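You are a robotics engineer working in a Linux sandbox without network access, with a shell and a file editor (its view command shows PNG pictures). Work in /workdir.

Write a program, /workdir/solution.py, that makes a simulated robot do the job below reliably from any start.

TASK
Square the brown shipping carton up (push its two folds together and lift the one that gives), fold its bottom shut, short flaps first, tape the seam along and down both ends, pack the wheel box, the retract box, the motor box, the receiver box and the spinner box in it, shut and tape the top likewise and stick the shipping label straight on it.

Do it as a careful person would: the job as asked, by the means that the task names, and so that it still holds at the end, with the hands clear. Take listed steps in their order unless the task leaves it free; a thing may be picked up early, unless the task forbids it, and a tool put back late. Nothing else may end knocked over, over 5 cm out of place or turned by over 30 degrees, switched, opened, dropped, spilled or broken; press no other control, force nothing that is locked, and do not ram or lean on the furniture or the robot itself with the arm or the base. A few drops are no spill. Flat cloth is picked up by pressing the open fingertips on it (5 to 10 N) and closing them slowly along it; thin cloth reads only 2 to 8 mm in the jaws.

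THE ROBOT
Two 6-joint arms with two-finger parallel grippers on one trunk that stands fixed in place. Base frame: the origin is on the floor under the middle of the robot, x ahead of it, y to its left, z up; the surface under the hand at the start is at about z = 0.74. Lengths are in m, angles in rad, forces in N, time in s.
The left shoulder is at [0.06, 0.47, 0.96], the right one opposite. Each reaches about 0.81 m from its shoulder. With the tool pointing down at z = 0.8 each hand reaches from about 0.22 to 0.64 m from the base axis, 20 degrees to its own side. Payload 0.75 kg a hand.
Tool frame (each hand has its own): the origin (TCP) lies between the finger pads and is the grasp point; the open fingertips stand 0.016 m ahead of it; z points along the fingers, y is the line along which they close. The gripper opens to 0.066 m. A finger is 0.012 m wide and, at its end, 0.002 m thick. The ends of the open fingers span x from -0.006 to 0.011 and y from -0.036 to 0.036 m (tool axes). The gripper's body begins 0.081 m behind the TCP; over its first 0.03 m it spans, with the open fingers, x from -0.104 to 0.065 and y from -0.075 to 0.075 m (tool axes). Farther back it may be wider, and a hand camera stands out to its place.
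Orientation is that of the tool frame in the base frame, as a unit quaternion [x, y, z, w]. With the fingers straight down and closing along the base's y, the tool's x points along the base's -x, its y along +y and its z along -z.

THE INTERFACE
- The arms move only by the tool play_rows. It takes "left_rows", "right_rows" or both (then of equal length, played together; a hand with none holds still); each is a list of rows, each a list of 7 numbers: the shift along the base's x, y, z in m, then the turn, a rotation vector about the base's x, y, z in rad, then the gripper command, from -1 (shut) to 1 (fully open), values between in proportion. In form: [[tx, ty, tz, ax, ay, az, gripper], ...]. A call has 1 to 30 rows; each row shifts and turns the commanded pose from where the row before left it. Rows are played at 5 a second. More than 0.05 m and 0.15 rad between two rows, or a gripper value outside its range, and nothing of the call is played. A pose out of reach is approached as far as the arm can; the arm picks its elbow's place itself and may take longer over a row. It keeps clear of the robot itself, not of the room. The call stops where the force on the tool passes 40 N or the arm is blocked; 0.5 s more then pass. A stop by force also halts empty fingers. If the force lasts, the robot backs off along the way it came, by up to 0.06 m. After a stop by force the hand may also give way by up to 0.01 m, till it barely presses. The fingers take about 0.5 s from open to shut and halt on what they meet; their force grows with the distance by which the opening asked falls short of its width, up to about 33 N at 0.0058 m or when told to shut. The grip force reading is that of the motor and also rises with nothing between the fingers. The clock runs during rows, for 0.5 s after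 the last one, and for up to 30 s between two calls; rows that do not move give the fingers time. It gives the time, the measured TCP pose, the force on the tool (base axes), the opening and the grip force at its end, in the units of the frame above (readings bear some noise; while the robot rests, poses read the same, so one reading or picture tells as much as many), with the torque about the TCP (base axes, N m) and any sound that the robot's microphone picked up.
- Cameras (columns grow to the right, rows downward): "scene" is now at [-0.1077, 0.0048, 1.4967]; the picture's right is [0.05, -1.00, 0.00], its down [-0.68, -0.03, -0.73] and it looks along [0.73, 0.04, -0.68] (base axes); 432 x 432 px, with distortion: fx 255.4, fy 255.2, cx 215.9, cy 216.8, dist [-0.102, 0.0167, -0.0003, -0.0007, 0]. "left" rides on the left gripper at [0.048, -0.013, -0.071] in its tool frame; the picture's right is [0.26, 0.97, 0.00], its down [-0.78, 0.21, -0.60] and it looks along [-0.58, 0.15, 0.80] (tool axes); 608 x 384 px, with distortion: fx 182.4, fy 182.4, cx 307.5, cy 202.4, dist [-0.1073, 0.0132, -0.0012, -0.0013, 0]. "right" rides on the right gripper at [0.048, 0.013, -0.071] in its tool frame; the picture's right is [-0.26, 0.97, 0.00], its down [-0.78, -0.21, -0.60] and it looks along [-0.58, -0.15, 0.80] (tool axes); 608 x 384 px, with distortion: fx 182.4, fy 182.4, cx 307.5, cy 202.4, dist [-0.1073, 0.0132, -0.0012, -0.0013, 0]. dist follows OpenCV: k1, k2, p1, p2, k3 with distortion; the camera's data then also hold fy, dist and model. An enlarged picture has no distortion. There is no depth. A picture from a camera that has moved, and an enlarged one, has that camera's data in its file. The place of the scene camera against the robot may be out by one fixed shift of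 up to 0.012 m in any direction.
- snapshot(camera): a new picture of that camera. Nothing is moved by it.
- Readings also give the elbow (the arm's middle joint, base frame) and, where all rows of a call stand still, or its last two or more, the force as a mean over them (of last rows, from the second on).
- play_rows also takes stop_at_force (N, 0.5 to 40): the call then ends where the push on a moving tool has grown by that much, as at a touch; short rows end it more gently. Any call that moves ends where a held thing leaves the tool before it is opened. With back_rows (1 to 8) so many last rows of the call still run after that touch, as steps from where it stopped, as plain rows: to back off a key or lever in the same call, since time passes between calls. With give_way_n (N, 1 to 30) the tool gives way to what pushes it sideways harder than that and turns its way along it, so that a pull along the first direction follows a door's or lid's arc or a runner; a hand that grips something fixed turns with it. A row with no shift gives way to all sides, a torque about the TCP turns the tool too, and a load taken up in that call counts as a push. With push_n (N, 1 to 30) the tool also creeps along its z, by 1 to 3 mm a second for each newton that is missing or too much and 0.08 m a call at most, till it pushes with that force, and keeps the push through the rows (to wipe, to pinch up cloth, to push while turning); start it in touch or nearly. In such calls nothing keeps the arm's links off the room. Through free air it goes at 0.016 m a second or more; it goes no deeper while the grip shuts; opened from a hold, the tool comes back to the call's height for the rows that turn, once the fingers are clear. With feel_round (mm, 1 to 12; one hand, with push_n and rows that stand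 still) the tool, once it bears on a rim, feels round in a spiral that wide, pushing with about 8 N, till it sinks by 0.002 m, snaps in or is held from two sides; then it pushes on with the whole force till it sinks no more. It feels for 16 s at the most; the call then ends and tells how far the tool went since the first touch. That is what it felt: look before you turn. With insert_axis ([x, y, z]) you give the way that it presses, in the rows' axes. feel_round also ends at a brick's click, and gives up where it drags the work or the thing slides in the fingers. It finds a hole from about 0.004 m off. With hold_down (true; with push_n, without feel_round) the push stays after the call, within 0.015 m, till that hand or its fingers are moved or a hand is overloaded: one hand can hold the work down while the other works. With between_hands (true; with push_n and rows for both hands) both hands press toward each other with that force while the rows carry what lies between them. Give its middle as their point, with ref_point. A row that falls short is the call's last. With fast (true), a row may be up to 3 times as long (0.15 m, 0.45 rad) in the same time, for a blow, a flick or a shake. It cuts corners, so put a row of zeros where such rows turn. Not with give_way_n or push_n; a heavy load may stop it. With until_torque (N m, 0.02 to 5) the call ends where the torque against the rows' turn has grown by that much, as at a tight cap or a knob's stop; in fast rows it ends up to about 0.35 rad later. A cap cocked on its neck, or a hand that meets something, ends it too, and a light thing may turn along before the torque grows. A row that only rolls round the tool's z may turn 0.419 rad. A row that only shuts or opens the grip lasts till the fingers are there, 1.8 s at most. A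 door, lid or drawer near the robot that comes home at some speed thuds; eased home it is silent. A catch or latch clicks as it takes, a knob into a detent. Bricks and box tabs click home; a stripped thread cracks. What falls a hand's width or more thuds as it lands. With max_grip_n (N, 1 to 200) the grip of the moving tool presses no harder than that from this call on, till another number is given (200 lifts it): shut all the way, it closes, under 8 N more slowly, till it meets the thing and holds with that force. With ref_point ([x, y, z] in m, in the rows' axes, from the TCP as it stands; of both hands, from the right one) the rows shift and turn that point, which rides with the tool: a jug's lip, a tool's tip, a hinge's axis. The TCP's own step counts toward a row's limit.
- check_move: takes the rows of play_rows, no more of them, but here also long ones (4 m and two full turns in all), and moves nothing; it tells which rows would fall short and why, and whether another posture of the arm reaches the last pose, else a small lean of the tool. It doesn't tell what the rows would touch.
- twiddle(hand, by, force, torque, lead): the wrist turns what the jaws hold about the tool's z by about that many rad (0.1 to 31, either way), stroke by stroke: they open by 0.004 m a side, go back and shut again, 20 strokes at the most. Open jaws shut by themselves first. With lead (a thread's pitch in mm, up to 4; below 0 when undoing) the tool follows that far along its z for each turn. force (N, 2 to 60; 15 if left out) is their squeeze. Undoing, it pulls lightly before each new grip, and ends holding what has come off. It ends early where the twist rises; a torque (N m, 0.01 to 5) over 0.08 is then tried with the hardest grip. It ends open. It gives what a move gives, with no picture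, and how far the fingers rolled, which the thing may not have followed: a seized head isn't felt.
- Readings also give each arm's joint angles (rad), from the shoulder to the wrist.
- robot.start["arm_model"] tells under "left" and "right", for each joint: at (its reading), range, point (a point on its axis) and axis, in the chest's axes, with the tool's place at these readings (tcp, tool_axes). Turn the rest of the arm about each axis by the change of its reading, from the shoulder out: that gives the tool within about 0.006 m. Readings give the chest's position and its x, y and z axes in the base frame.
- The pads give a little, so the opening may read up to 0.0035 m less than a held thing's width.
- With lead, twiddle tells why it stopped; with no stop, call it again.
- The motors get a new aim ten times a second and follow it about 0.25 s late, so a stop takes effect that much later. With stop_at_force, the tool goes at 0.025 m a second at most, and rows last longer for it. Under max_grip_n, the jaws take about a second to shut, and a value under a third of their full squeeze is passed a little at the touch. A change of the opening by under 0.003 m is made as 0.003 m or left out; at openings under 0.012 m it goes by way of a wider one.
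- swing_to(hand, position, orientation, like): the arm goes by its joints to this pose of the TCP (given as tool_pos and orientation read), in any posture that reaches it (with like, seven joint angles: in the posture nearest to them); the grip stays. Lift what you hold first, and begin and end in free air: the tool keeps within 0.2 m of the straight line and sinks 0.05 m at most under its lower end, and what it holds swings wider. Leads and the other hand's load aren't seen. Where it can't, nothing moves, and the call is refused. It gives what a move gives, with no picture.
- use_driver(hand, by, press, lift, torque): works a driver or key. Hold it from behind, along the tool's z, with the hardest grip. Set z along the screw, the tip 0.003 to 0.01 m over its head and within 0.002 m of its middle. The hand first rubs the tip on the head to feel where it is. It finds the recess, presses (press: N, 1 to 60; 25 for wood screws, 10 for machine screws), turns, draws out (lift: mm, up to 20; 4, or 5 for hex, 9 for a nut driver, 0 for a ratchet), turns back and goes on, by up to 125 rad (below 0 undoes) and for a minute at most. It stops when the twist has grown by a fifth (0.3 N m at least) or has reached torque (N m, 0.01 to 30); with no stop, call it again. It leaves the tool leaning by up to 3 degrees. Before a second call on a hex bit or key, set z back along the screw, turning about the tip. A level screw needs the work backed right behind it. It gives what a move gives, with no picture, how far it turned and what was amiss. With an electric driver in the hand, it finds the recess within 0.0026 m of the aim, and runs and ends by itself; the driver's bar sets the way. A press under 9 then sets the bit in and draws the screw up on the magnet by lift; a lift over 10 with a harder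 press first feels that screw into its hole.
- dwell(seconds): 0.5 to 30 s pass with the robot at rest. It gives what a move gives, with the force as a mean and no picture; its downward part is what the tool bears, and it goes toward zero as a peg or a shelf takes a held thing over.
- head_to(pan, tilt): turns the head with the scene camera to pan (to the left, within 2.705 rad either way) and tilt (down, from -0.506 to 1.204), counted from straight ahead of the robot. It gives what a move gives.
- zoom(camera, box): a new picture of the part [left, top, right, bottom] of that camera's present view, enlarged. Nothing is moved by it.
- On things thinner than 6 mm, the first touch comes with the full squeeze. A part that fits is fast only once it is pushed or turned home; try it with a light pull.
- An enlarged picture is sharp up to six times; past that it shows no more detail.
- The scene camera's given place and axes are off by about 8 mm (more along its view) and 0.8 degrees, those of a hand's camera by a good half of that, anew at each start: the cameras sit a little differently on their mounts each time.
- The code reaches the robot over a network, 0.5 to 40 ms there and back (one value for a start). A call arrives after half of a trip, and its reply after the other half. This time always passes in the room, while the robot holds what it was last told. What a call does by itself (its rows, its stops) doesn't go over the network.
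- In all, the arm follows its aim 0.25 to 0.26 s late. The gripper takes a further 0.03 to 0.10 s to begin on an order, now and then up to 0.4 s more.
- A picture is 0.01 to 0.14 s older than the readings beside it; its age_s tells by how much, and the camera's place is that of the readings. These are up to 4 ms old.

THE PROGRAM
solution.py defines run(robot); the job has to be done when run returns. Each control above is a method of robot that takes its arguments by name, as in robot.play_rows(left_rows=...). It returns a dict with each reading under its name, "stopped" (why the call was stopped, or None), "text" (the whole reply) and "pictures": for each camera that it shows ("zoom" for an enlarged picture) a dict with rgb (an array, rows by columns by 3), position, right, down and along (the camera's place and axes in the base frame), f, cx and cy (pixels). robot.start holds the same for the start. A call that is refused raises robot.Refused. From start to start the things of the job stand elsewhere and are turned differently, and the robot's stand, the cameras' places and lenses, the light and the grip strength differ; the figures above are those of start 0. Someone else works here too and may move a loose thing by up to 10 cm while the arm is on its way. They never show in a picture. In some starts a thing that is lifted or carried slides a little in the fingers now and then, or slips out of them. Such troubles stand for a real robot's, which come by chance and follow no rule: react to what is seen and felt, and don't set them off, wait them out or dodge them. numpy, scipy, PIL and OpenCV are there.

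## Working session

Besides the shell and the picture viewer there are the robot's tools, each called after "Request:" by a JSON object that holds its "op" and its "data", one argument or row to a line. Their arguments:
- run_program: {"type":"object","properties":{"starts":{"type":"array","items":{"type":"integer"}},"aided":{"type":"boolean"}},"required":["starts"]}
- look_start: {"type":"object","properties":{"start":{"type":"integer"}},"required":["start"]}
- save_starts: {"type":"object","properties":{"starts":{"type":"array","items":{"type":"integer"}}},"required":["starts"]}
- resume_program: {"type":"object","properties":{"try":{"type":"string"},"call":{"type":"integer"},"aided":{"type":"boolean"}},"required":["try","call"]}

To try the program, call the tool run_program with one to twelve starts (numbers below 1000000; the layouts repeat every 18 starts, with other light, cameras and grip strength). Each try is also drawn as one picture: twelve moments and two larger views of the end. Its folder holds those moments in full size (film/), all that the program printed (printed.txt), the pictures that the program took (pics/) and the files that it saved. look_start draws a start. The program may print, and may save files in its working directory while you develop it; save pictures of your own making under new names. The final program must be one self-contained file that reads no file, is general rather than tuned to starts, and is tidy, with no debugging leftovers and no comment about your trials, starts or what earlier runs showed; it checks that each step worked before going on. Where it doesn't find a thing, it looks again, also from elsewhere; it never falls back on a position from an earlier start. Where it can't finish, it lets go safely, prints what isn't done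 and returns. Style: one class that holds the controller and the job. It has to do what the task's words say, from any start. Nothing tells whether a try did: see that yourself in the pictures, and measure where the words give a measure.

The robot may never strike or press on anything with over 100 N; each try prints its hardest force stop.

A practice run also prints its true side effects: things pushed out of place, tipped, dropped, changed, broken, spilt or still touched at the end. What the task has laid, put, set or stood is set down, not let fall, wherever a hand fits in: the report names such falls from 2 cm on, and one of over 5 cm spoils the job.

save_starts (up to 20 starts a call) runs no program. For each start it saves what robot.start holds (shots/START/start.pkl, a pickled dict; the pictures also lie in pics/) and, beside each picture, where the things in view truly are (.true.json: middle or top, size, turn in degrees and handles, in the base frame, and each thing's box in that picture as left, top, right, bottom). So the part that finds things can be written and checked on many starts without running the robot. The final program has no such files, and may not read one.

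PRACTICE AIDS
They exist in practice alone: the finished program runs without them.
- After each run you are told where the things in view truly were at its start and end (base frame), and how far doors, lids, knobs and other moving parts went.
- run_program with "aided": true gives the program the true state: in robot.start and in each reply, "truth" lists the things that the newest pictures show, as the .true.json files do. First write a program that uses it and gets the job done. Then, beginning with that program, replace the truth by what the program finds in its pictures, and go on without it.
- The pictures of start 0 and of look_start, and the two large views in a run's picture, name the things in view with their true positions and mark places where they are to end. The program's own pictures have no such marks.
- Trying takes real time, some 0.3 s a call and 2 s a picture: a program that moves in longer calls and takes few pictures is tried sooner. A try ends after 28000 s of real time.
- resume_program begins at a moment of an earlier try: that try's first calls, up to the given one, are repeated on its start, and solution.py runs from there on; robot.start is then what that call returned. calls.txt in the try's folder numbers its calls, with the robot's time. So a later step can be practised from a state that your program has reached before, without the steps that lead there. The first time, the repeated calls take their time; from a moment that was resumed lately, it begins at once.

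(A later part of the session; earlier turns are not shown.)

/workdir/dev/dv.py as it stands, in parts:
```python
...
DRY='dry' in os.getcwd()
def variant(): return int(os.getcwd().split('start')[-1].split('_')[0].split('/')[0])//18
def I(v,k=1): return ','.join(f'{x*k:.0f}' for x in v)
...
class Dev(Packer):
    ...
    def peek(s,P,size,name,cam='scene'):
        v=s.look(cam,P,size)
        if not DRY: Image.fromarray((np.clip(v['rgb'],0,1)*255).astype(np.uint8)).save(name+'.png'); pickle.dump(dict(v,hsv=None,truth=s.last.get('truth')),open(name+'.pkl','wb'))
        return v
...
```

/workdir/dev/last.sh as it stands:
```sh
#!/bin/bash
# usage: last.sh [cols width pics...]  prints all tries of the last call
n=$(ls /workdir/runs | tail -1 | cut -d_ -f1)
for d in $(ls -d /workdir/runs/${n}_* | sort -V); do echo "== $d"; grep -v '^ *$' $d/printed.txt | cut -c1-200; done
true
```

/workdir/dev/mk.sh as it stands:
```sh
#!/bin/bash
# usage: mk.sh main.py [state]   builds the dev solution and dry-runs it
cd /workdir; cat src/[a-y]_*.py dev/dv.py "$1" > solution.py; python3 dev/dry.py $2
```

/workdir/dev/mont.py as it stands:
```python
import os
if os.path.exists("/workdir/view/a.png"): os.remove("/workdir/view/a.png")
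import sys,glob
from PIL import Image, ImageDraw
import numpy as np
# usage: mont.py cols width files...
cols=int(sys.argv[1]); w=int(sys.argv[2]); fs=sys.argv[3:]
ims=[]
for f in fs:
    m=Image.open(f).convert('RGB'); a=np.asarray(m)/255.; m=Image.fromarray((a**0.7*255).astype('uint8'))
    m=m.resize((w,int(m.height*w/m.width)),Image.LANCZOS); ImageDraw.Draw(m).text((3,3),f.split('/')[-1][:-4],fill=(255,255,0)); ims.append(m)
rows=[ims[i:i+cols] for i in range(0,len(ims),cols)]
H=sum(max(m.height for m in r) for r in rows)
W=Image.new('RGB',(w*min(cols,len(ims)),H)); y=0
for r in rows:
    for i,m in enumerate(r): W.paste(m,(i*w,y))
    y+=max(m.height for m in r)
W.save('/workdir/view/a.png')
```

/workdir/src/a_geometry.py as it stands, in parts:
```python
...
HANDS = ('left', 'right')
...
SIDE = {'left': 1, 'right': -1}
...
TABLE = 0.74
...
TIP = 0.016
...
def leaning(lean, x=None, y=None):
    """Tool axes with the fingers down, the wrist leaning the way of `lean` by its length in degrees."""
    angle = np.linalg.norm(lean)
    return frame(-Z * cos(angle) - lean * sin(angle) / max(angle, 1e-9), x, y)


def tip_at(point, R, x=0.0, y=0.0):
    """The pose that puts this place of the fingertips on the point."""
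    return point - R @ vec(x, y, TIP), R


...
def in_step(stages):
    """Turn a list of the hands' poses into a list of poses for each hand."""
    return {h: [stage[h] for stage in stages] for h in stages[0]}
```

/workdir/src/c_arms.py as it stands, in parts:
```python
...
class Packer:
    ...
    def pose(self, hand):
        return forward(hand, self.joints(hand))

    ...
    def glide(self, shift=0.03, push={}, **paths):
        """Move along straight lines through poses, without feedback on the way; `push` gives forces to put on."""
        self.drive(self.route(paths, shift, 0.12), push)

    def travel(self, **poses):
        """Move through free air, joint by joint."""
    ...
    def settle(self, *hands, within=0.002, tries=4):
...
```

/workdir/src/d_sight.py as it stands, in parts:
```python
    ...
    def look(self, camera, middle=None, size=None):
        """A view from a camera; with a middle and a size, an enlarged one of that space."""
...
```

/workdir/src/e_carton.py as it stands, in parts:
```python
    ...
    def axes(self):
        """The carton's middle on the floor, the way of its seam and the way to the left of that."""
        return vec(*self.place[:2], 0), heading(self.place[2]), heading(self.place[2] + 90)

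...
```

```bash
cd /workdir; bash dev/last.sh
```

```text
== /workdir/runs/039_start0
   [4] f1 see1 q0.94 459,50,121,1 u 1,-0,0,-0: in 382,96,828 yaw 121
   [32] f2 see1 q0.97 460,50,121,0 u 2,-0,0,-0: in 382,96,828 yaw 121
calib 0.92 462,47,121,0 | -8,8,-7,13,18,9 | -4,-0,6,25,15,-35 | 2,2,5,3,4,-13  in 382,96,828 yaw 121
   [35] f6 see1 q0.97 462,47,121,0 u 1,-0,-1,-0: in 382,96,828 yaw 121
   [44] f7 see1 q0.95 439,22,86,1 u 1,0,-1,-0: in 402,108,828 yaw 86
SAVED slid 44 t 44
(5, 0) shear 2.0 z 748,750 L 397 F 4,-3
(10, 0) shear 2.0 z 748,750 L 361 F 4,-1
(15, 0) shear 2.0 z 749,750 L 358 F 6,-10
(10, 0.02) shear 2.0 z 748,767 L 351 F -1,-1
(15, 0.02) shear 2.0 z 748,770 L 333 F 2,0
(20, 0.02) shear 2.0 z 748,772 L 300 F 1,4
(20, 0.04) shear 2.0 z 748,793 L 302 F 1,-0
(26, 0.04) shear 2.0 z 748,794 L 269 F 4,-4
(20, 0.06) shear 2.0 z 749,814 L 302 F -1,0
== /workdir/runs/039_start19
   [4] f1 see1 q0.97 342,-27,98,1 u 0,0,0,0: in 287,48,828 yaw 99
   [32] f2 see1 q0.98 342,-27,98,1 u 0,0,0,0: in 287,48,828 yaw 99
calib 0.92 345,-29,99,1 | 4,10,-5,-12,-14,-41 | 3,-1,7,-14,-4,-57 | 2,-4,1,1,0,1  in 287,48,828 yaw 99
   [35] f6 see1 q0.95 345,-29,98,1 u 1,0,0,0: in 287,48,828 yaw 99
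   [43] f7 see1 q0.93 439,23,88,2 u 2,0,-0,-0: in 397,110,828 yaw 89
SAVED slid 43 t 44
(5, 0) shear 2.0 z 740,743 L 417 F 6,-9
(10, 0) shear 2.0 z 740,743 L 415 F 14,-17
(15, 0) shear 2.0 z 741,743 L 415 F 22,-26
(10, 0.02) shear 2.0 z 740,756 L 415 F 14,-12
(15, 0.02) shear 3.5 z 741,756 L 416 F 21,-17
  <63 play_rows> stopped in row 1 (left hand): the arm was blocked (hand on something outside); the commanded pose is now the measured one
s.glide(0.01,sq(f),**tips(up=up)); st((f,up))
    ~~~~~~~^^^^^^^^^^^^^^^^^^^^^^^^^^
  File "solution.py", line 431, in glide
    self.drive(self.route(paths, shift, 0.12), push)
    ~~~~~~~~~~^^^^^^^^^^^^^^^^^^^^^^^^^^^^^^^^^^^^^^
  File "solution.py", line 414, in drive
    raise RuntimeError(f'a move was cut short ({reply["stopped"]})')
RuntimeError: a move was cut short (stopped in row 1 (left hand): the arm was blocked (hand on something outside); the commanded pose is now the measured one)
== /workdir/runs/039_start36
   [4] f1 see1 q0.95 456,57,121,2 u 1,-0,-1,-1: in 382,96,828 yaw 121
   [32] f2 see1 q0.97 457,57,121,2 u 2,-0,-1,-2: in 382,96,828 yaw 121
calib 0.94 464,46,121,2 | -6,13,-17,13,23,2 | -14,-2,1,21,18,-47 | 6,-1,3,-5,2,-13  in 382,96,828 yaw 121
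   [35] f6 see1 q0.97 463,45,121,2 u 2,-0,-2,-2: in 382,96,828 yaw 121
   [44] f7 see1 q0.91 440,20,86,2 u 2,0,-1,-2: in 401,107,828 yaw 87
SAVED slid 44 t 43
  <52 play_rows> stopped in row 3 (left hand): the force on the tool passed its limit at 40 N (the readings are from after the stop); the commanded pose is now the measured one
~~^^^^^^^^^^^^^^^^^^^^^^^^^^^^^^^^^^^^^^^^^^^
  File "solution.py", line 431, in glide
    self.drive(self.route(paths, shift, 0.12), push)
    ~~~~~~~~~~^^^^^^^^^^^^^^^^^^^^^^^^^^^^^^^^^^^^^^
  File "solution.py", line 414, in drive
    raise RuntimeError(f'a move was cut short ({reply["stopped"]})')
RuntimeError: a move was cut short (stopped in row 3 (left hand): the force on the tool passed its limit at 40 N (the readings are from after the stop); the commanded pose is now the measured one)
```

```bash
cd /workdir; for d in runs/010_start5 runs/011_start5 runs/012_start*  runs/013_start*; do echo == $d; grep -v '^ *$' $d/printed.txt | sed -e 's/ r -\?[0-9],-\?[0-9],-\?[0-9]//g' -e 's/ g 0//g' | cut -c1-130 | head -14; done | head -90; sed -n 1,30p dev/e7.py | cut -c1-200
```

```text
== runs/010_start5
   : kw=178 lw=2 inside [0.39, 0.105, 0.828] -90.0
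[9] low 0.745 0.752 | l p 438,209,772 e 0,0,-0 F -6,3,2 g 66 | r p 438,-168,778 e 0,1,-1 F 0,0,0 g 66
[10] d0.003 0 | l p 437,200,772 e 1,2,-1 F -6,4,2 g 66 | r p 438,-160,781 e 2,-2,1 F -6,-5,2 g 66
   : kw=178 lw=2 inside [0.39, 0.105, 0.828] -90.0
[11] d0.015 0 | l p 431,187,772 e -0,1,-2 F -5,2,2 g 66 | r p 431,-147,782 e 1,-1,1 F -4,-2,4 g 66
   : kw=178 lw=2 inside [0.389, 0.092, 0.829] -90.0
[12] d0.03 0 | l p 425,172,774 e 1,2,-1 F -4,5,3 g 66 | r p 425,-132,784 e 1,-2,2 F -5,-4,2 g 66
   : kw=178 lw=2 inside [0.387, 0.08, 0.828] -88.0
[13] d0.045 0 | l p 417,156,775 e -0,1,-1 F -6,4,2 g 66 | r p 419,-117,785 e 2,-2,1 F -6,-4,3 g 66
   : kw=178 lw=2 inside [0.387, 0.08, 0.828] -88.0
[14] d0.045 0.03 | l p 417,156,775 e -0,1,-2 F -4,4,2 g 66 | r p 417,-119,803 e -0,-3,-11 F 3,1,-5 g 66
   : kw=178 lw=2 inside [0.387, 0.08, 0.828] -88.0
[15] d0.055 0.06 | l p 413,146,776 e -0,1,-1 F -5,3,3 g 66 | r p 413,-109,831 e 0,-4,-14 F 1,1,-5 g 66
   : kw=178 lw=2 inside [0.387, 0.08, 0.828] -88.0
== runs/011_start5
[9] low 0.743 0.748 | l p 438,201,767 e 1,-0,0 F -2,2,2 g 66 | r p 438,-161,771 e 0,0,-1 F -3,-2,0 g 66
[11] d0.004 0 | l p 435,196,767 e -0,3,-1 F -6,5,2 g 66 | r p 435,-157,771 e -0,-4,-1 F -5,-5,2 g 66
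   : kw=178 lw=2 inside [0.39, 0.105, 0.828] -90.0
[12] d0.015 0 | l p 437,195,766 e 6,13,-3 F -6,10,4 g 66 | r p 438,-156,771 e 8,-14,-2 F -6,-11,3 g 66
   : kw=178 lw=2 inside [0.392, 0.105, 0.828] -90.0
[13] d0.02 0.035 | l p 436,194,766 e 8,17,-4 F -4,9,1 g 66 | r p 435,-157,791 e 6,-20,-18 F 1,-6,-6 g 66
   : kw=178 lw=2 inside [0.39, 0.108, 0.834] -90.0
[17] d0.03 0.035 | l p 436,193,766 e 12,27,-5 F -7,16,3 g 66 | r p 438,-156,794 e 14,-29,-16 F 0,-11,-3 g 66
   : kw=178 lw=2 inside [0.391, 0.108, 0.835] -90.0
[18] d0.04 0.035 | l p 437,193,765 e 17,36,-7 F -8,20,5 g 66 | r p 439,-156,795 e 20,-39,-16 F -2,-17,-2 g 66
   : kw=178 lw=2 inside [0.391, 0.108, 0.836] -90.0
[19] d0.05 0.035 | l p 438,193,765 e 23,46,-9 F -4,21,2 g 66 | r p 444,-155,799 e 29,-48,-13 F -5,-22,0 g 66
   : kw=173 lw=7 inside [0.393, 0.105, 0.833] -89.0
[22] rel | l p 436,207,763 e -1,-0,-9 F 6,-3,-4 g 66 | r p 435,-168,800 e -2,-1,-11 F 7,6,-4 g 66
== runs/012_start23
[9] low 0.742 0.744 | l p 437,203,769 e -0,-1,-0 F 2,-1,1 g 66 | r p 438,-194,760 e 0,-0,-0 F -5,-4,2
[11] d0.015 0 | l p 435,198,769 e 4,13,-2 F -4,8,2 g 66 | r p 438,-190,759 e 8,-15,-2 F -6,-10,3
   : kw=178 lw=2 inside [0.391, 0.103, 0.829] -90.0
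[12] d0.02 0.035 | l p 435,196,769 e 7,15,-2 F -4,10,3 g 66 | r p 434,-190,779 e 5,-20,-18 F 1,-5,-6
   : kw=178 lw=2 inside [0.389, 0.107, 0.834] -91.0
[13] d0.03 0.035 | l p 436,195,769 e 12,25,-4 F -5,14,4 g 66 | r p 435,-190,783 e 11,-30,-15 F -0,-10,-5
   : kw=178 lw=2 inside [0.39, 0.107, 0.835] -90.0
[14] d0.04 0.035 | l p 436,195,769 e 16,35,-5 F -6,18,1 g 66 | r p 437,-190,786 e 18,-40,-13 F -2,-16,-2
   : kw=176 lw=4 inside [0.391, 0.106, 0.834] -90.0
[15] d0.05 0.035 | l p 437,194,769 e 22,43,-6 F -7,22,3 g 66 | r p 441,-189,790 e 26,-49,-10 F -5,-22,1
   : kw=168 lw=12 inside [0.392, 0.1, 0.828] -90.0
[18] up | l p 435,190,769 e 20,40,-6 F -6,20,3 g 66 | r p 439,-188,819 e 24,-48,-21 F 1,-16,-5
   : kw=167 lw=13 carton [0.435, 0.097, 0.749] -90.0 4 inside [0.391, 0.102, 0.836] -90.0
[20] rel | l p 436,209,768 e -1,-1,-6 F 6,-4,-4 g 66 | r p 437,-202,810 e -1,-2,-10 F 9,6,-2
== runs/012_start41
[9] low 0.742 0.744 | l p 438,203,769 e 0,-2,0 F 3,-1,0 g 66 | r p 438,-197,760 e 1,0,0 F -5,-4,3
[11] d0.015 0 | l p 436,198,768 e 5,13,-3 F -4,8,2 g 66 | r p 437,-191,760 e 6,-13,-1 F -7,-9,4
   : kw=178 lw=2 inside [0.39, 0.104, 0.829] -90.0
[12] d0.02 0.06 | l p 434,195,768 e 5,15,-3 F -5,8,1 g 66 | r p 434,-189,807 e 5,-16,-15 F 1,-4,-5
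   : kw=178 lw=2 inside [0.388, 0.112, 0.842] -90.0
[13] d0.03 0.06 | l p 434,195,768 e 10,25,-5 F -4,13,2 g 66 | r p 435,-189,808 e 11,-26,-15 F 0,-10,-4
   : kw=178 lw=2 inside [0.388, 0.112, 0.842] -90.0
[14] d0.04 0.06 | l p 434,195,767 e 15,34,-7 F -5,17,3 g 66 | r p 438,-188,810 e 18,-36,-14 F -1,-15,-2
   : kw=178 lw=2 inside [0.388, 0.112, 0.842] -89.0
[15] d0.05 0.06 | l p 435,194,767 e 20,43,-8 F -8,23,4 g 66 | r p 440,-187,813 e 25,-44,-11 F -2,-20,-1
   : kw=168 lw=12 inside [0.39, 0.105, 0.835] -89.0
[18] up | l p 435,193,767 e 20,43,-8 F -6,21,3 g 66 | r p 438,-186,821 e 23,-44,-18 F 3,-16,-3
   : kw=170 lw=10 carton [0.434, 0.101, 0.753] -89.0 5 inside [0.389, 0.108, 0.839] -89.0
[20] rel | l p 434,206,767 e -4,-4,-8 F 6,-3,-5 g 66 | r p 438,-202,811 e 0,1,-9 F 7,4,-3
== runs/012_start5
[9] low 0.742 0.744 | l p 438,204,769 e 1,-1,-1 F 0,-0,0 g 66 | r p 438,-197,760 e 1,0,-0 F -1,-1,1
[11] d0.015 0 | l p 436,198,768 e 5,13,-3 F -5,9,4 g 66 | r p 437,-191,759 e 6,-13,-2 F -6,-10,5
   : kw=178 lw=2 inside [0.391, 0.104, 0.829] -90.0
[12] d0.02 0.035 | l p 435,196,769 e 7,16,-3 F -5,9,2 g 66 | r p 433,-191,779 e 5,-19,-18 F 1,-7,-5
   : kw=178 lw=2 inside [0.39, 0.106, 0.835] -90.0
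[13] d0.03 0.035 | l p 435,196,768 e 11,26,-5 F -4,14,2 g 66 | r p 435,-191,780 e 11,-28,-17 F 1,-11,-5
   : kw=178 lw=2 inside [0.39, 0.107, 0.835] -90.0
[14] d0.04 0.035 | l p 435,196,768 e 16,36,-6 F -6,18,2 g 66 | r p 438,-191,783 e 18,-38,-16 F -2,-16,-2
   : kw=178 lw=2 inside [0.391, 0.107, 0.836] -90.0
[15] d0.05 0.035 | l p 436,195,767 e 21,44,-8 F -7,23,5 g 66 | r p 439,-190,784 e 24,-47,-16 F -2,-20,-2
   : kw=170 lw=10 inside [0.391, 0.102, 0.828] -89.0
[18] up | l p 436,193,767 e 21,43,-8 F -6,22,4 g 66 | r p 438,-187,819 e 23,-44,-21 F 1,-17,-5
   : kw=169 lw=11 carton [0.436, 0.1, 0.752] -90.0 5 inside [0.391, 0.107, 0.838] -90.0
[20] rel | l p 432,202,767 e -5,-8,-7 F 5,-4,-4 g 66 | r p 436,-202,810 e -1,1,-9 F 7,5,-4
== runs/013_start23
[9] low 0.742 0.744 | l p 438,237,756 e 0,-1,-1 F -1,0,2 | r p 438,-194,759 e 1,-0,-1 F 2,2,0
[11] d0.015 0 | l p 436,231,756 e 5,12,-3 F -3,6,2 | r p 437,-189,761 e 6,-14,-1 F -7,-10,1
   : kw=178 lw=2 inside [0.391, 0.105, 0.829] -90.0
[12] d0.02 0.04 | l p 434,229,756 e 6,15,-3 F -3,8,1 | r p 433,-190,786 e 4,-20,-16 F 2,-5,-6
   : kw=178 lw=2 inside [0.39, 0.109, 0.836] -90.0
[13] d0.04 0.04 | l p 435,228,755 e 15,34,-7 F -3,17,4 | r p 437,-189,792 e 18,-39,-12 F -3,-17,-2
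   : kw=178 lw=2 inside [0.391, 0.109, 0.838] -90.0
[14] d0.055 0.04 | l p 435,227,755 e 22,48,-9 F -1,24,6 | r p 442,-187,799 e 29,-52,-6 F -3,-24,5
   : kw=164 lw=16 inside [0.393, 0.1, 0.828] -89.0
[15] ph20 | l p 435,226,755 e 20,41,-10 F 2,17,-0 | r p 443,-180,821 e 28,-49,-14 F 0,-17,-0
   : kw=157 lw=23 inside [0.394, 0.099, 0.828] -89.0
[16] ph30 | l p 436,212,759 e 17,33,-5 F -6,17,1 | r p 441,-177,852 e 21,-35,-9 F 1,-12,2
   : kw=144 lw=36 inside [0.393, 0.084, 0.83] -89.0
[17] ph40 | l p 435,198,759 e 11,24,-4 F -6,14,2 | r p 438,-173,875 e 14,-22,-10 F 1,-7,1
def run(robot):
    s=Ctl(robot); V=variant()
    x=0.435; yl=0.225; yr=-0.185
    end=[60,105][V]
    RL=lambda t:Rx(-t)@DOWN; RR=lambda t:Rx(t)@DOWN
    L=lambda y,z,t=22,dx=0:tip((x+dx,y+0.003,z),RL(t),(0.0025,0,0.016)); R=lambda y,z,t=0,dx=0:tip((x+dx,y-0.005,z),RR(t),(0.0025,0,0.016))
    s.grip['right']=s.grip['left']=-1
    jmove(s,left=L(0.24,0.86),right=R(-0.2,0.86))
    zl,zr=0.742,0.744
    s.move(left=L(yl+0.012,0.76),right=R(yr-0.012,0.765))
    s.move(v=0.008,left=L(yl+0.012,zl),right=R(yr-0.012,zr)); s.move(left=L(yl+0.004,zl),right=R(yr-0.004,zr)); s.settle(*SH,tol=0.0007,n=5); s.show(f'low {zl} {zr}')
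    s.pic('scene')
    for d,up in ((0.015,0),(0.02,0.04),(0.04,0.04),(0.055,0.04)):
        s.move(v=0.01,left=L(yl-d,zl+0.12*d,dx=-0.45*d),right=R(yr+d,zr+0.1*d+up,dx=-0.45*d)); s.show(f'd{d} {up}'); T=carton(s)
    for ph in (20,30,40,50,60,75,90,105):
        if ph>end: break
        d=np.interp(ph,[12,25,40,60,90],[0.055,0.045,0.03,0.02,0.016]); sh=np.interp(ph,[20,90],[0,0.105]); t=np.interp(ph,[60,105],[22,50]); a=np.radians(ph)
        s.move(v=0.01,left=L(yl-d-sh,zl+0.12*d+0.002,t,dx=-0.45*d),right=R(yl-sh-0.24-0.17*np.cos(a)+d,zr+0.1*d+0.012+0.17*np.sin(a),dx=-0.45*d)); s.show(f'ph{ph}'); T=carton(s)
    look(s,'scene',A(x,0.02,0.8),0.6,'a1')
    p=s.pose('right')[0]; q=s.pose('left')[0]
    s.move(v=0.01,left=(q+A(0,0.01,0.005),None),right=(p+A(0,-0.02,0.0),None)); s.move(v=0.01,right=(p+A(0,-0.1,0.02),None)); s.show('rel'); carton(s)
    s.call('dwell',seconds=5); carton(s,snap=True); s.save('popped')
    look(s,'scene',A(x,0.02,0.8),0.6,'a2')
    finish()
```

```bash
cd /workdir; cat > dev/m2.py <<'E'
def main(robot,S):
    s=Dev(robot,'039_start0/slid' if DRY else '039/slid'); S.append(s); V=variant()%3
    c,d,W=s.axes(); c=c+W*0.03; ll,zl,lr,zr=((22,0.001,25,0.009),(22,0.001,25,0.011),(22,0.001,15,0.009))[V]
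    def tips(gap=0,rise=0,up=0): return {'left':tip_at(c+d*(0.208+gap)+Z*(TABLE+zl+rise),leaning(d*ll,x=W),0.003),'right':tip_at(c-d*(0.208+gap)+Z*(TABLE+zr+rise+up),leaning(-d*lr,x=W),0.003)}
    sq=lambda f:{h:-d*SIDE[h]*f for h in HANDS}
    s.jaws.update(left=-1,right=-1); s.travel(**tips(0.008,0.07)); s.look('scene'); s.glide(0.02,**tips(0.008,0.015)); s.settle(*HANDS); s.glide(0.008,**in_step([tips(0.008),tips(0.004)])); s.settle(*HANDS,within=0.001)
    def st(t):
        tp={h:s.pose(h)[0]+s.pose(h)[1][:,2]*TIP for h in HANDS}
        print(t,'shear',s.T.get('left wall',{}).get('now'),'z',I([tp[h][2] for h in HANDS],1e3),'L',round(np.linalg.norm(tp['left']-tp['right'])*1e3),'F',I([s.now[h+'_contact_force'][1] for h in HANDS]))
    st('pre')
    for f,up in((3,0),(7,0),(7,0.02),(10,0.02),(13,0.025),(16,0.03),(16,0.05)):
        s.glide(0.01,sq(f),**tips(up=up)); st((f,up))
        if f==7 and up==0: s.peek(c-d*0.205+Z*0.75,0.1,'c'); s.look('scene')
E
bash dev/mk.sh dev/m2.py 039_start0/slid
```

```text
dry ok 65
```

Request:
{"op": "resume_program", "data": {
  "try": "039_start0",
  "call": 44,
  "aided": true
}}

```text
start 0: the program ran to its end; ended at 60 s after 21 calls; force stops 0; side effects: spares carton back is still touched; spares carton left is still touched; picture: runs/040_start0/film.png
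truly, at the start (base frame, m): wheel box middle [0.574, -0.255, 0.755], turned 174.0 degrees; brown shipping carton inside top [0.382, 0.096, 0.828], turned -59.0 degrees; retract box middle [0.674, -0.387, 0.756], turned 120.0 degrees; motor box middle [0.35, -0.248, 0.76], turned -6.0 degrees; receiver box middle [0.406, -0.356, 0.752], turned 38.0 degrees; spinner box middle [0.512, -0.379, 0.761], turned -54.0 degrees; shipping label middle [0.515, 0.472, 0.815], turned -88.0 degrees; brown shipping carton left wall middle [0.402, 0.149, 0.749], turned to 2.0 degrees (shut 90.0, open 0.0); brown shipping carton left bottom flap middle [0.325, 0.102, 0.749], turned to 0.0 degrees (shut 90.0, open 0.0); brown shipping carton left top flap middle [0.479, 0.195, 0.749], turned to 0.0 degrees (shut 90.0, open 0.0); brown shipping carton front bottom flap middle [0.339, 0.07, 0.742], turned to 0.0 degrees (shut 90.0, open 0.0); brown shipping carton front top flap middle [0.501, 0.167, 0.742], turned to 0.0 degrees (shut 90.0, open 0.0); red tape gun middle [0.454, 0.33, 0.769], turned 0.0 degrees; brown shipping carton back bottom flap middle [0.427, -0.076, 0.752], turned to 0.0 degrees (shut 90.0, open 0.0); brown shipping carton back wall middle [0.507, -0.027, 0.752], turned to 178.0 degrees (shut 90.0, open 0.0); brown shipping carton back top flap middle [0.588, 0.021, 0.752], turned to 0.0 degrees (shut 90.0, open 0.0)
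truly, at the end (base frame, m): wheel box middle [0.574, -0.255, 0.755], turned 174.0 degrees; brown shipping carton inside top [0.399, 0.104, 0.829], turned -94.0 degrees; retract box middle [0.674, -0.387, 0.756], turned 120.0 degrees; motor box middle [0.35, -0.248, 0.76], turned -6.0 degrees; receiver box middle [0.406, -0.356, 0.752], turned 38.0 degrees; spinner box middle [0.512, -0.379, 0.761], turned -54.0 degrees; shipping label middle [0.515, 0.472, 0.815], turned -88.0 degrees; brown shipping carton left wall middle [0.446, 0.141, 0.774], turned to 19.5 degrees (shut 90.0, open 0.0); brown shipping carton right wall middle [0.43, -0.1, 0.77], turned to 19.5 degrees (shut 90.0, open 0.0); brown shipping carton left bottom flap middle [0.356, 0.147, 0.774], turned to 0.0 degrees (shut 90.0, open 0.0); brown shipping carton right bottom flap middle [0.341, -0.094, 0.77], turned to 0.0 degrees (shut 90.0, open 0.0); red tape gun middle [0.453, 0.33, 0.769], turned 0.0 degrees; brown shipping carton back wall middle [0.433, -0.059, 0.802], turned to 160.5 degrees (shut 90.0, open 0.0); brown shipping carton back bottom flap middle [0.339, -0.053, 0.802], turned to 0.0 degrees (shut 90.0, open 0.0); brown shipping carton front bottom flap middle [0.35, 0.107, 0.742], turned to 0.1 degrees (shut 90.0, open 0.0); brown shipping carton left top flap middle [0.536, 0.135, 0.774], turned to 0.0 degrees (shut 90.0, open 0.0)
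truly, parts that move: brown shipping carton left wall turns from 90 (shut) to 0 (open) degrees: 2 at the start, 2 to 19.5 on the way, 19.5 at the end; brown shipping carton left bottom flap turns from 90 (shut) to 0 (open) degrees: 0 at the start, 0 to 0 on the way, 0 at the end; brown shipping carton left top flap turns from 90 (shut) to 0 (open) degrees: 0 at the start, 0 to 0 on the way, 0 at the end; brown shipping carton front bottom flap turns from 90 (shut) to 0 (open) degrees: 0 at the start, 0 to 0.1 on the way, 0.1 at the end; brown shipping carton front top flap turns from 90 (shut) to 0 (open) degrees: 0 at the start, 0 to 0.1 on the way, 0.1 at the end; brown shipping carton back bottom flap turns from 90 (shut) to 0 (open) degrees: 0 at the start, 0 to 0 on the way, 0 at the end; brown shipping carton back wall turns from 90 (shut) to 0 (open) degrees: 178 at the start, 160.5 to 178 on the way, 160.5 at the end; brown shipping carton back top flap turns from 90 (shut) to 0 (open) degrees: 0 at the start, 0 to 0 on the way, 0 at the end
```

Request:
{"op": "resume_program", "data": {
  "try": "039_start19",
  "call": 43,
  "aided": true
}}

```text
start 19: the program ran to its end; ended at 59 s after 20 calls; force stops 0; side effects: spares carton back is still touched; spares carton left is still touched; picture: runs/041_start19/film.png
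truly, at the start (base frame, m): wheel box middle [0.37, -0.4, 0.755], turned -113.0 degrees; brown shipping carton inside top [0.287, 0.048, 0.828], turned -81.0 degrees; retract box middle [0.528, -0.247, 0.756], turned 24.0 degrees; motor box middle [0.321, -0.295, 0.76], turned 160.0 degrees; receiver box middle [0.419, -0.266, 0.752], turned 126.0 degrees; spinner box middle [0.481, -0.389, 0.761], turned -28.0 degrees; shipping label middle [0.458, 0.476, 0.815], turned -93.0 degrees; brown shipping carton left bottom flap middle [0.237, 0.076, 0.749], turned to 0.0 degrees (shut 90.0, open 0.0); brown shipping carton left wall middle [0.325, 0.09, 0.749], turned to 2.0 degrees (shut 90.0, open 0.0); brown shipping carton front bottom flap middle [0.238, 0.041, 0.742], turned to 0.0 degrees (shut 90.0, open 0.0); brown shipping carton left top flap middle [0.414, 0.103, 0.749], turned to 0.0 degrees (shut 90.0, open 0.0); brown shipping carton front top flap middle [0.424, 0.069, 0.742], turned to 0.0 degrees (shut 90.0, open 0.0); brown shipping carton back wall middle [0.357, -0.113, 0.752], turned to 178.0 degrees (shut 90.0, open 0.0); brown shipping carton back bottom flap middle [0.264, -0.127, 0.752], turned to 0.0 degrees (shut 90.0, open 0.0); brown shipping carton back top flap middle [0.449, -0.099, 0.752], turned to 0.0 degrees (shut 90.0, open 0.0); red tape gun middle [0.467, 0.309, 0.769], turned 3.0 degrees
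truly, at the end (base frame, m): wheel box middle [0.37, -0.4, 0.755], turned -113.0 degrees; brown shipping carton inside top [0.391, 0.106, 0.828], turned -91.0 degrees; retract box middle [0.528, -0.247, 0.756], turned 24.0 degrees; motor box middle [0.321, -0.295, 0.76], turned 160.0 degrees; receiver box middle [0.419, -0.266, 0.752], turned 126.0 degrees; spinner box middle [0.481, -0.389, 0.761], turned -28.0 degrees; shipping label middle [0.458, 0.476, 0.815], turned -93.0 degrees; brown shipping carton left wall middle [0.437, 0.146, 0.775], turned to 20.3 degrees (shut 90.0, open 0.0); brown shipping carton right wall middle [0.432, -0.096, 0.771], turned to 20.3 degrees (shut 90.0, open 0.0); brown shipping carton left bottom flap middle [0.347, 0.148, 0.775], turned to 0.0 degrees (shut 90.0, open 0.0); brown shipping carton right bottom flap middle [0.342, -0.094, 0.771], turned to 0.0 degrees (shut 90.0, open 0.0); red tape gun middle [0.467, 0.31, 0.769], turned 2.0 degrees; brown shipping carton back wall middle [0.433, -0.055, 0.805], turned to 159.7 degrees (shut 90.0, open 0.0); brown shipping carton front bottom flap middle [0.342, 0.107, 0.742], turned to 0.0 degrees (shut 90.0, open 0.0); brown shipping carton back bottom flap middle [0.339, -0.053, 0.805], turned to 0.0 degrees (shut 90.0, open 0.0); brown shipping carton left top flap middle [0.527, 0.144, 0.775], turned to 0.0 degrees (shut 90.0, open 0.0)
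truly, parts that move: brown shipping carton left bottom flap turns from 90 (shut) to 0 (open) degrees: 0 at the start, 0 to 0 on the way, 0 at the end; brown shipping carton left wall turns from 90 (shut) to 0 (open) degrees: 2 at the start, 2 to 20.3 on the way, 20.3 at the end; brown shipping carton front bottom flap turns from 90 (shut) to 0 (open) degrees: 0 at the start, 0 to 0 on the way, 0 at the end; brown shipping carton left top flap turns from 90 (shut) to 0 (open) degrees: 0 at the start, 0 to 0 on the way, 0 at the end; brown shipping carton front top flap turns from 90 (shut) to 0 (open) degrees: 0 at the start, 0 to 0 on the way, 0 at the end; brown shipping carton back wall turns from 90 (shut) to 0 (open) degrees: 178 at the start, 159.7 to 178 on the way, 159.7 at the end; brown shipping carton back bottom flap turns from 90 (shut) to 0 (open) degrees: 0 at the start, 0 to 0 on the way, 0 at the end; brown shipping carton back top flap turns from 90 (shut) to 0 (open) degrees: 0 at the start, 0 to 0 on the way, 0 at the end
```

```bash
cd /workdir; for d in runs/04[01]_*; do echo $d; grep -v '^ *$' $d/printed.txt | cut -c1-170; done
```

```text
runs/040_start0
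pre shear 2.0 z 741,750 L 423 F 1,1
(3, 0) shear 2.0 z 741,750 L 412 F 2,-4
(7, 0) shear 2.0 z 741,749 L 411 F 9,-10
(7, 0.02) shear 2.0 z 741,767 L 411 F 9,-6
(10, 0.02) shear 3.0 z 741,767 L 411 F 13,-11
(13, 0.025) shear 9.8 z 741,772 L 410 F 16,-12
(16, 0.03) shear 11.6 z 741,777 L 409 F 18,-17
(16, 0.05) shear 19.5 z 741,799 L 405 F 17,-17
runs/041_start19
pre shear 2.0 z 741,751 L 427 F -1,-2
(3, 0) shear 2.0 z 741,750 L 413 F 2,-4
(7, 0) shear 2.0 z 741,750 L 413 F 7,-8
(7, 0.02) shear 2.0 z 740,768 L 413 F 9,-6
(10, 0.02) shear 5.6 z 740,769 L 413 F 12,-8
(13, 0.025) shear 11.0 z 740,777 L 411 F 14,-13
(16, 0.03) shear 13.1 z 741,783 L 411 F 19,-16
(16, 0.05) shear 20.3 z 740,803 L 408 F 19,-16
```

```bash
cd /workdir; ls runs/02[6-9]*/*.png runs/03[0-5]*/*.png | grep -v film | tr '\n' ' '; python3 dev/mont.py 3 450 runs/027_start5/g45.png runs/030_start5/t1.png runs/035_start5/t[12].png 2>&1 | tail -1
```

```text
runs/026_start5/g0.png runs/026_start5/g1.png runs/026_start5/g2.png runs/027_start5/g30.png runs/027_start5/g45.png runs/027_start5/gl.png runs/028_start5/l0.png runs/028_start5/t0.png runs/028_start5/t1.png runs/028_start5/t2.png runs/030_start5/t1.png runs/030_start5/t2.png runs/030_start5/t3.png runs/031_start5/r0.png runs/031_start5/r1.png runs/031_start5/t0.png runs/031_start5/t1.png runs/032_start5/t1.png runs/034_start23/a.png runs/034_start23/b.png runs/034_start23/c.png runs/034_start41/a.png runs/034_start41/b.png runs/034_start41/c.png runs/034_start5/a.png runs/034_start5/b.png runs/034_start5/c.png runs/034_start59/a.png runs/034_start59/b.png runs/034_start59/c.png runs/035_start5/a.png FileNotFoundError: [Errno 2] No such file or directory: 'runs/035_start5/t[12].png'
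```

```bash
cd /workdir; python3 dev/mont.py 3 430 runs/026_start5/g0.png runs/026_start5/g1.png runs/026_start5/g2.png runs/027_start5/gl.png runs/028_start5/t0.png runs/032_start5/t1.png
```

```text
(no output)
```

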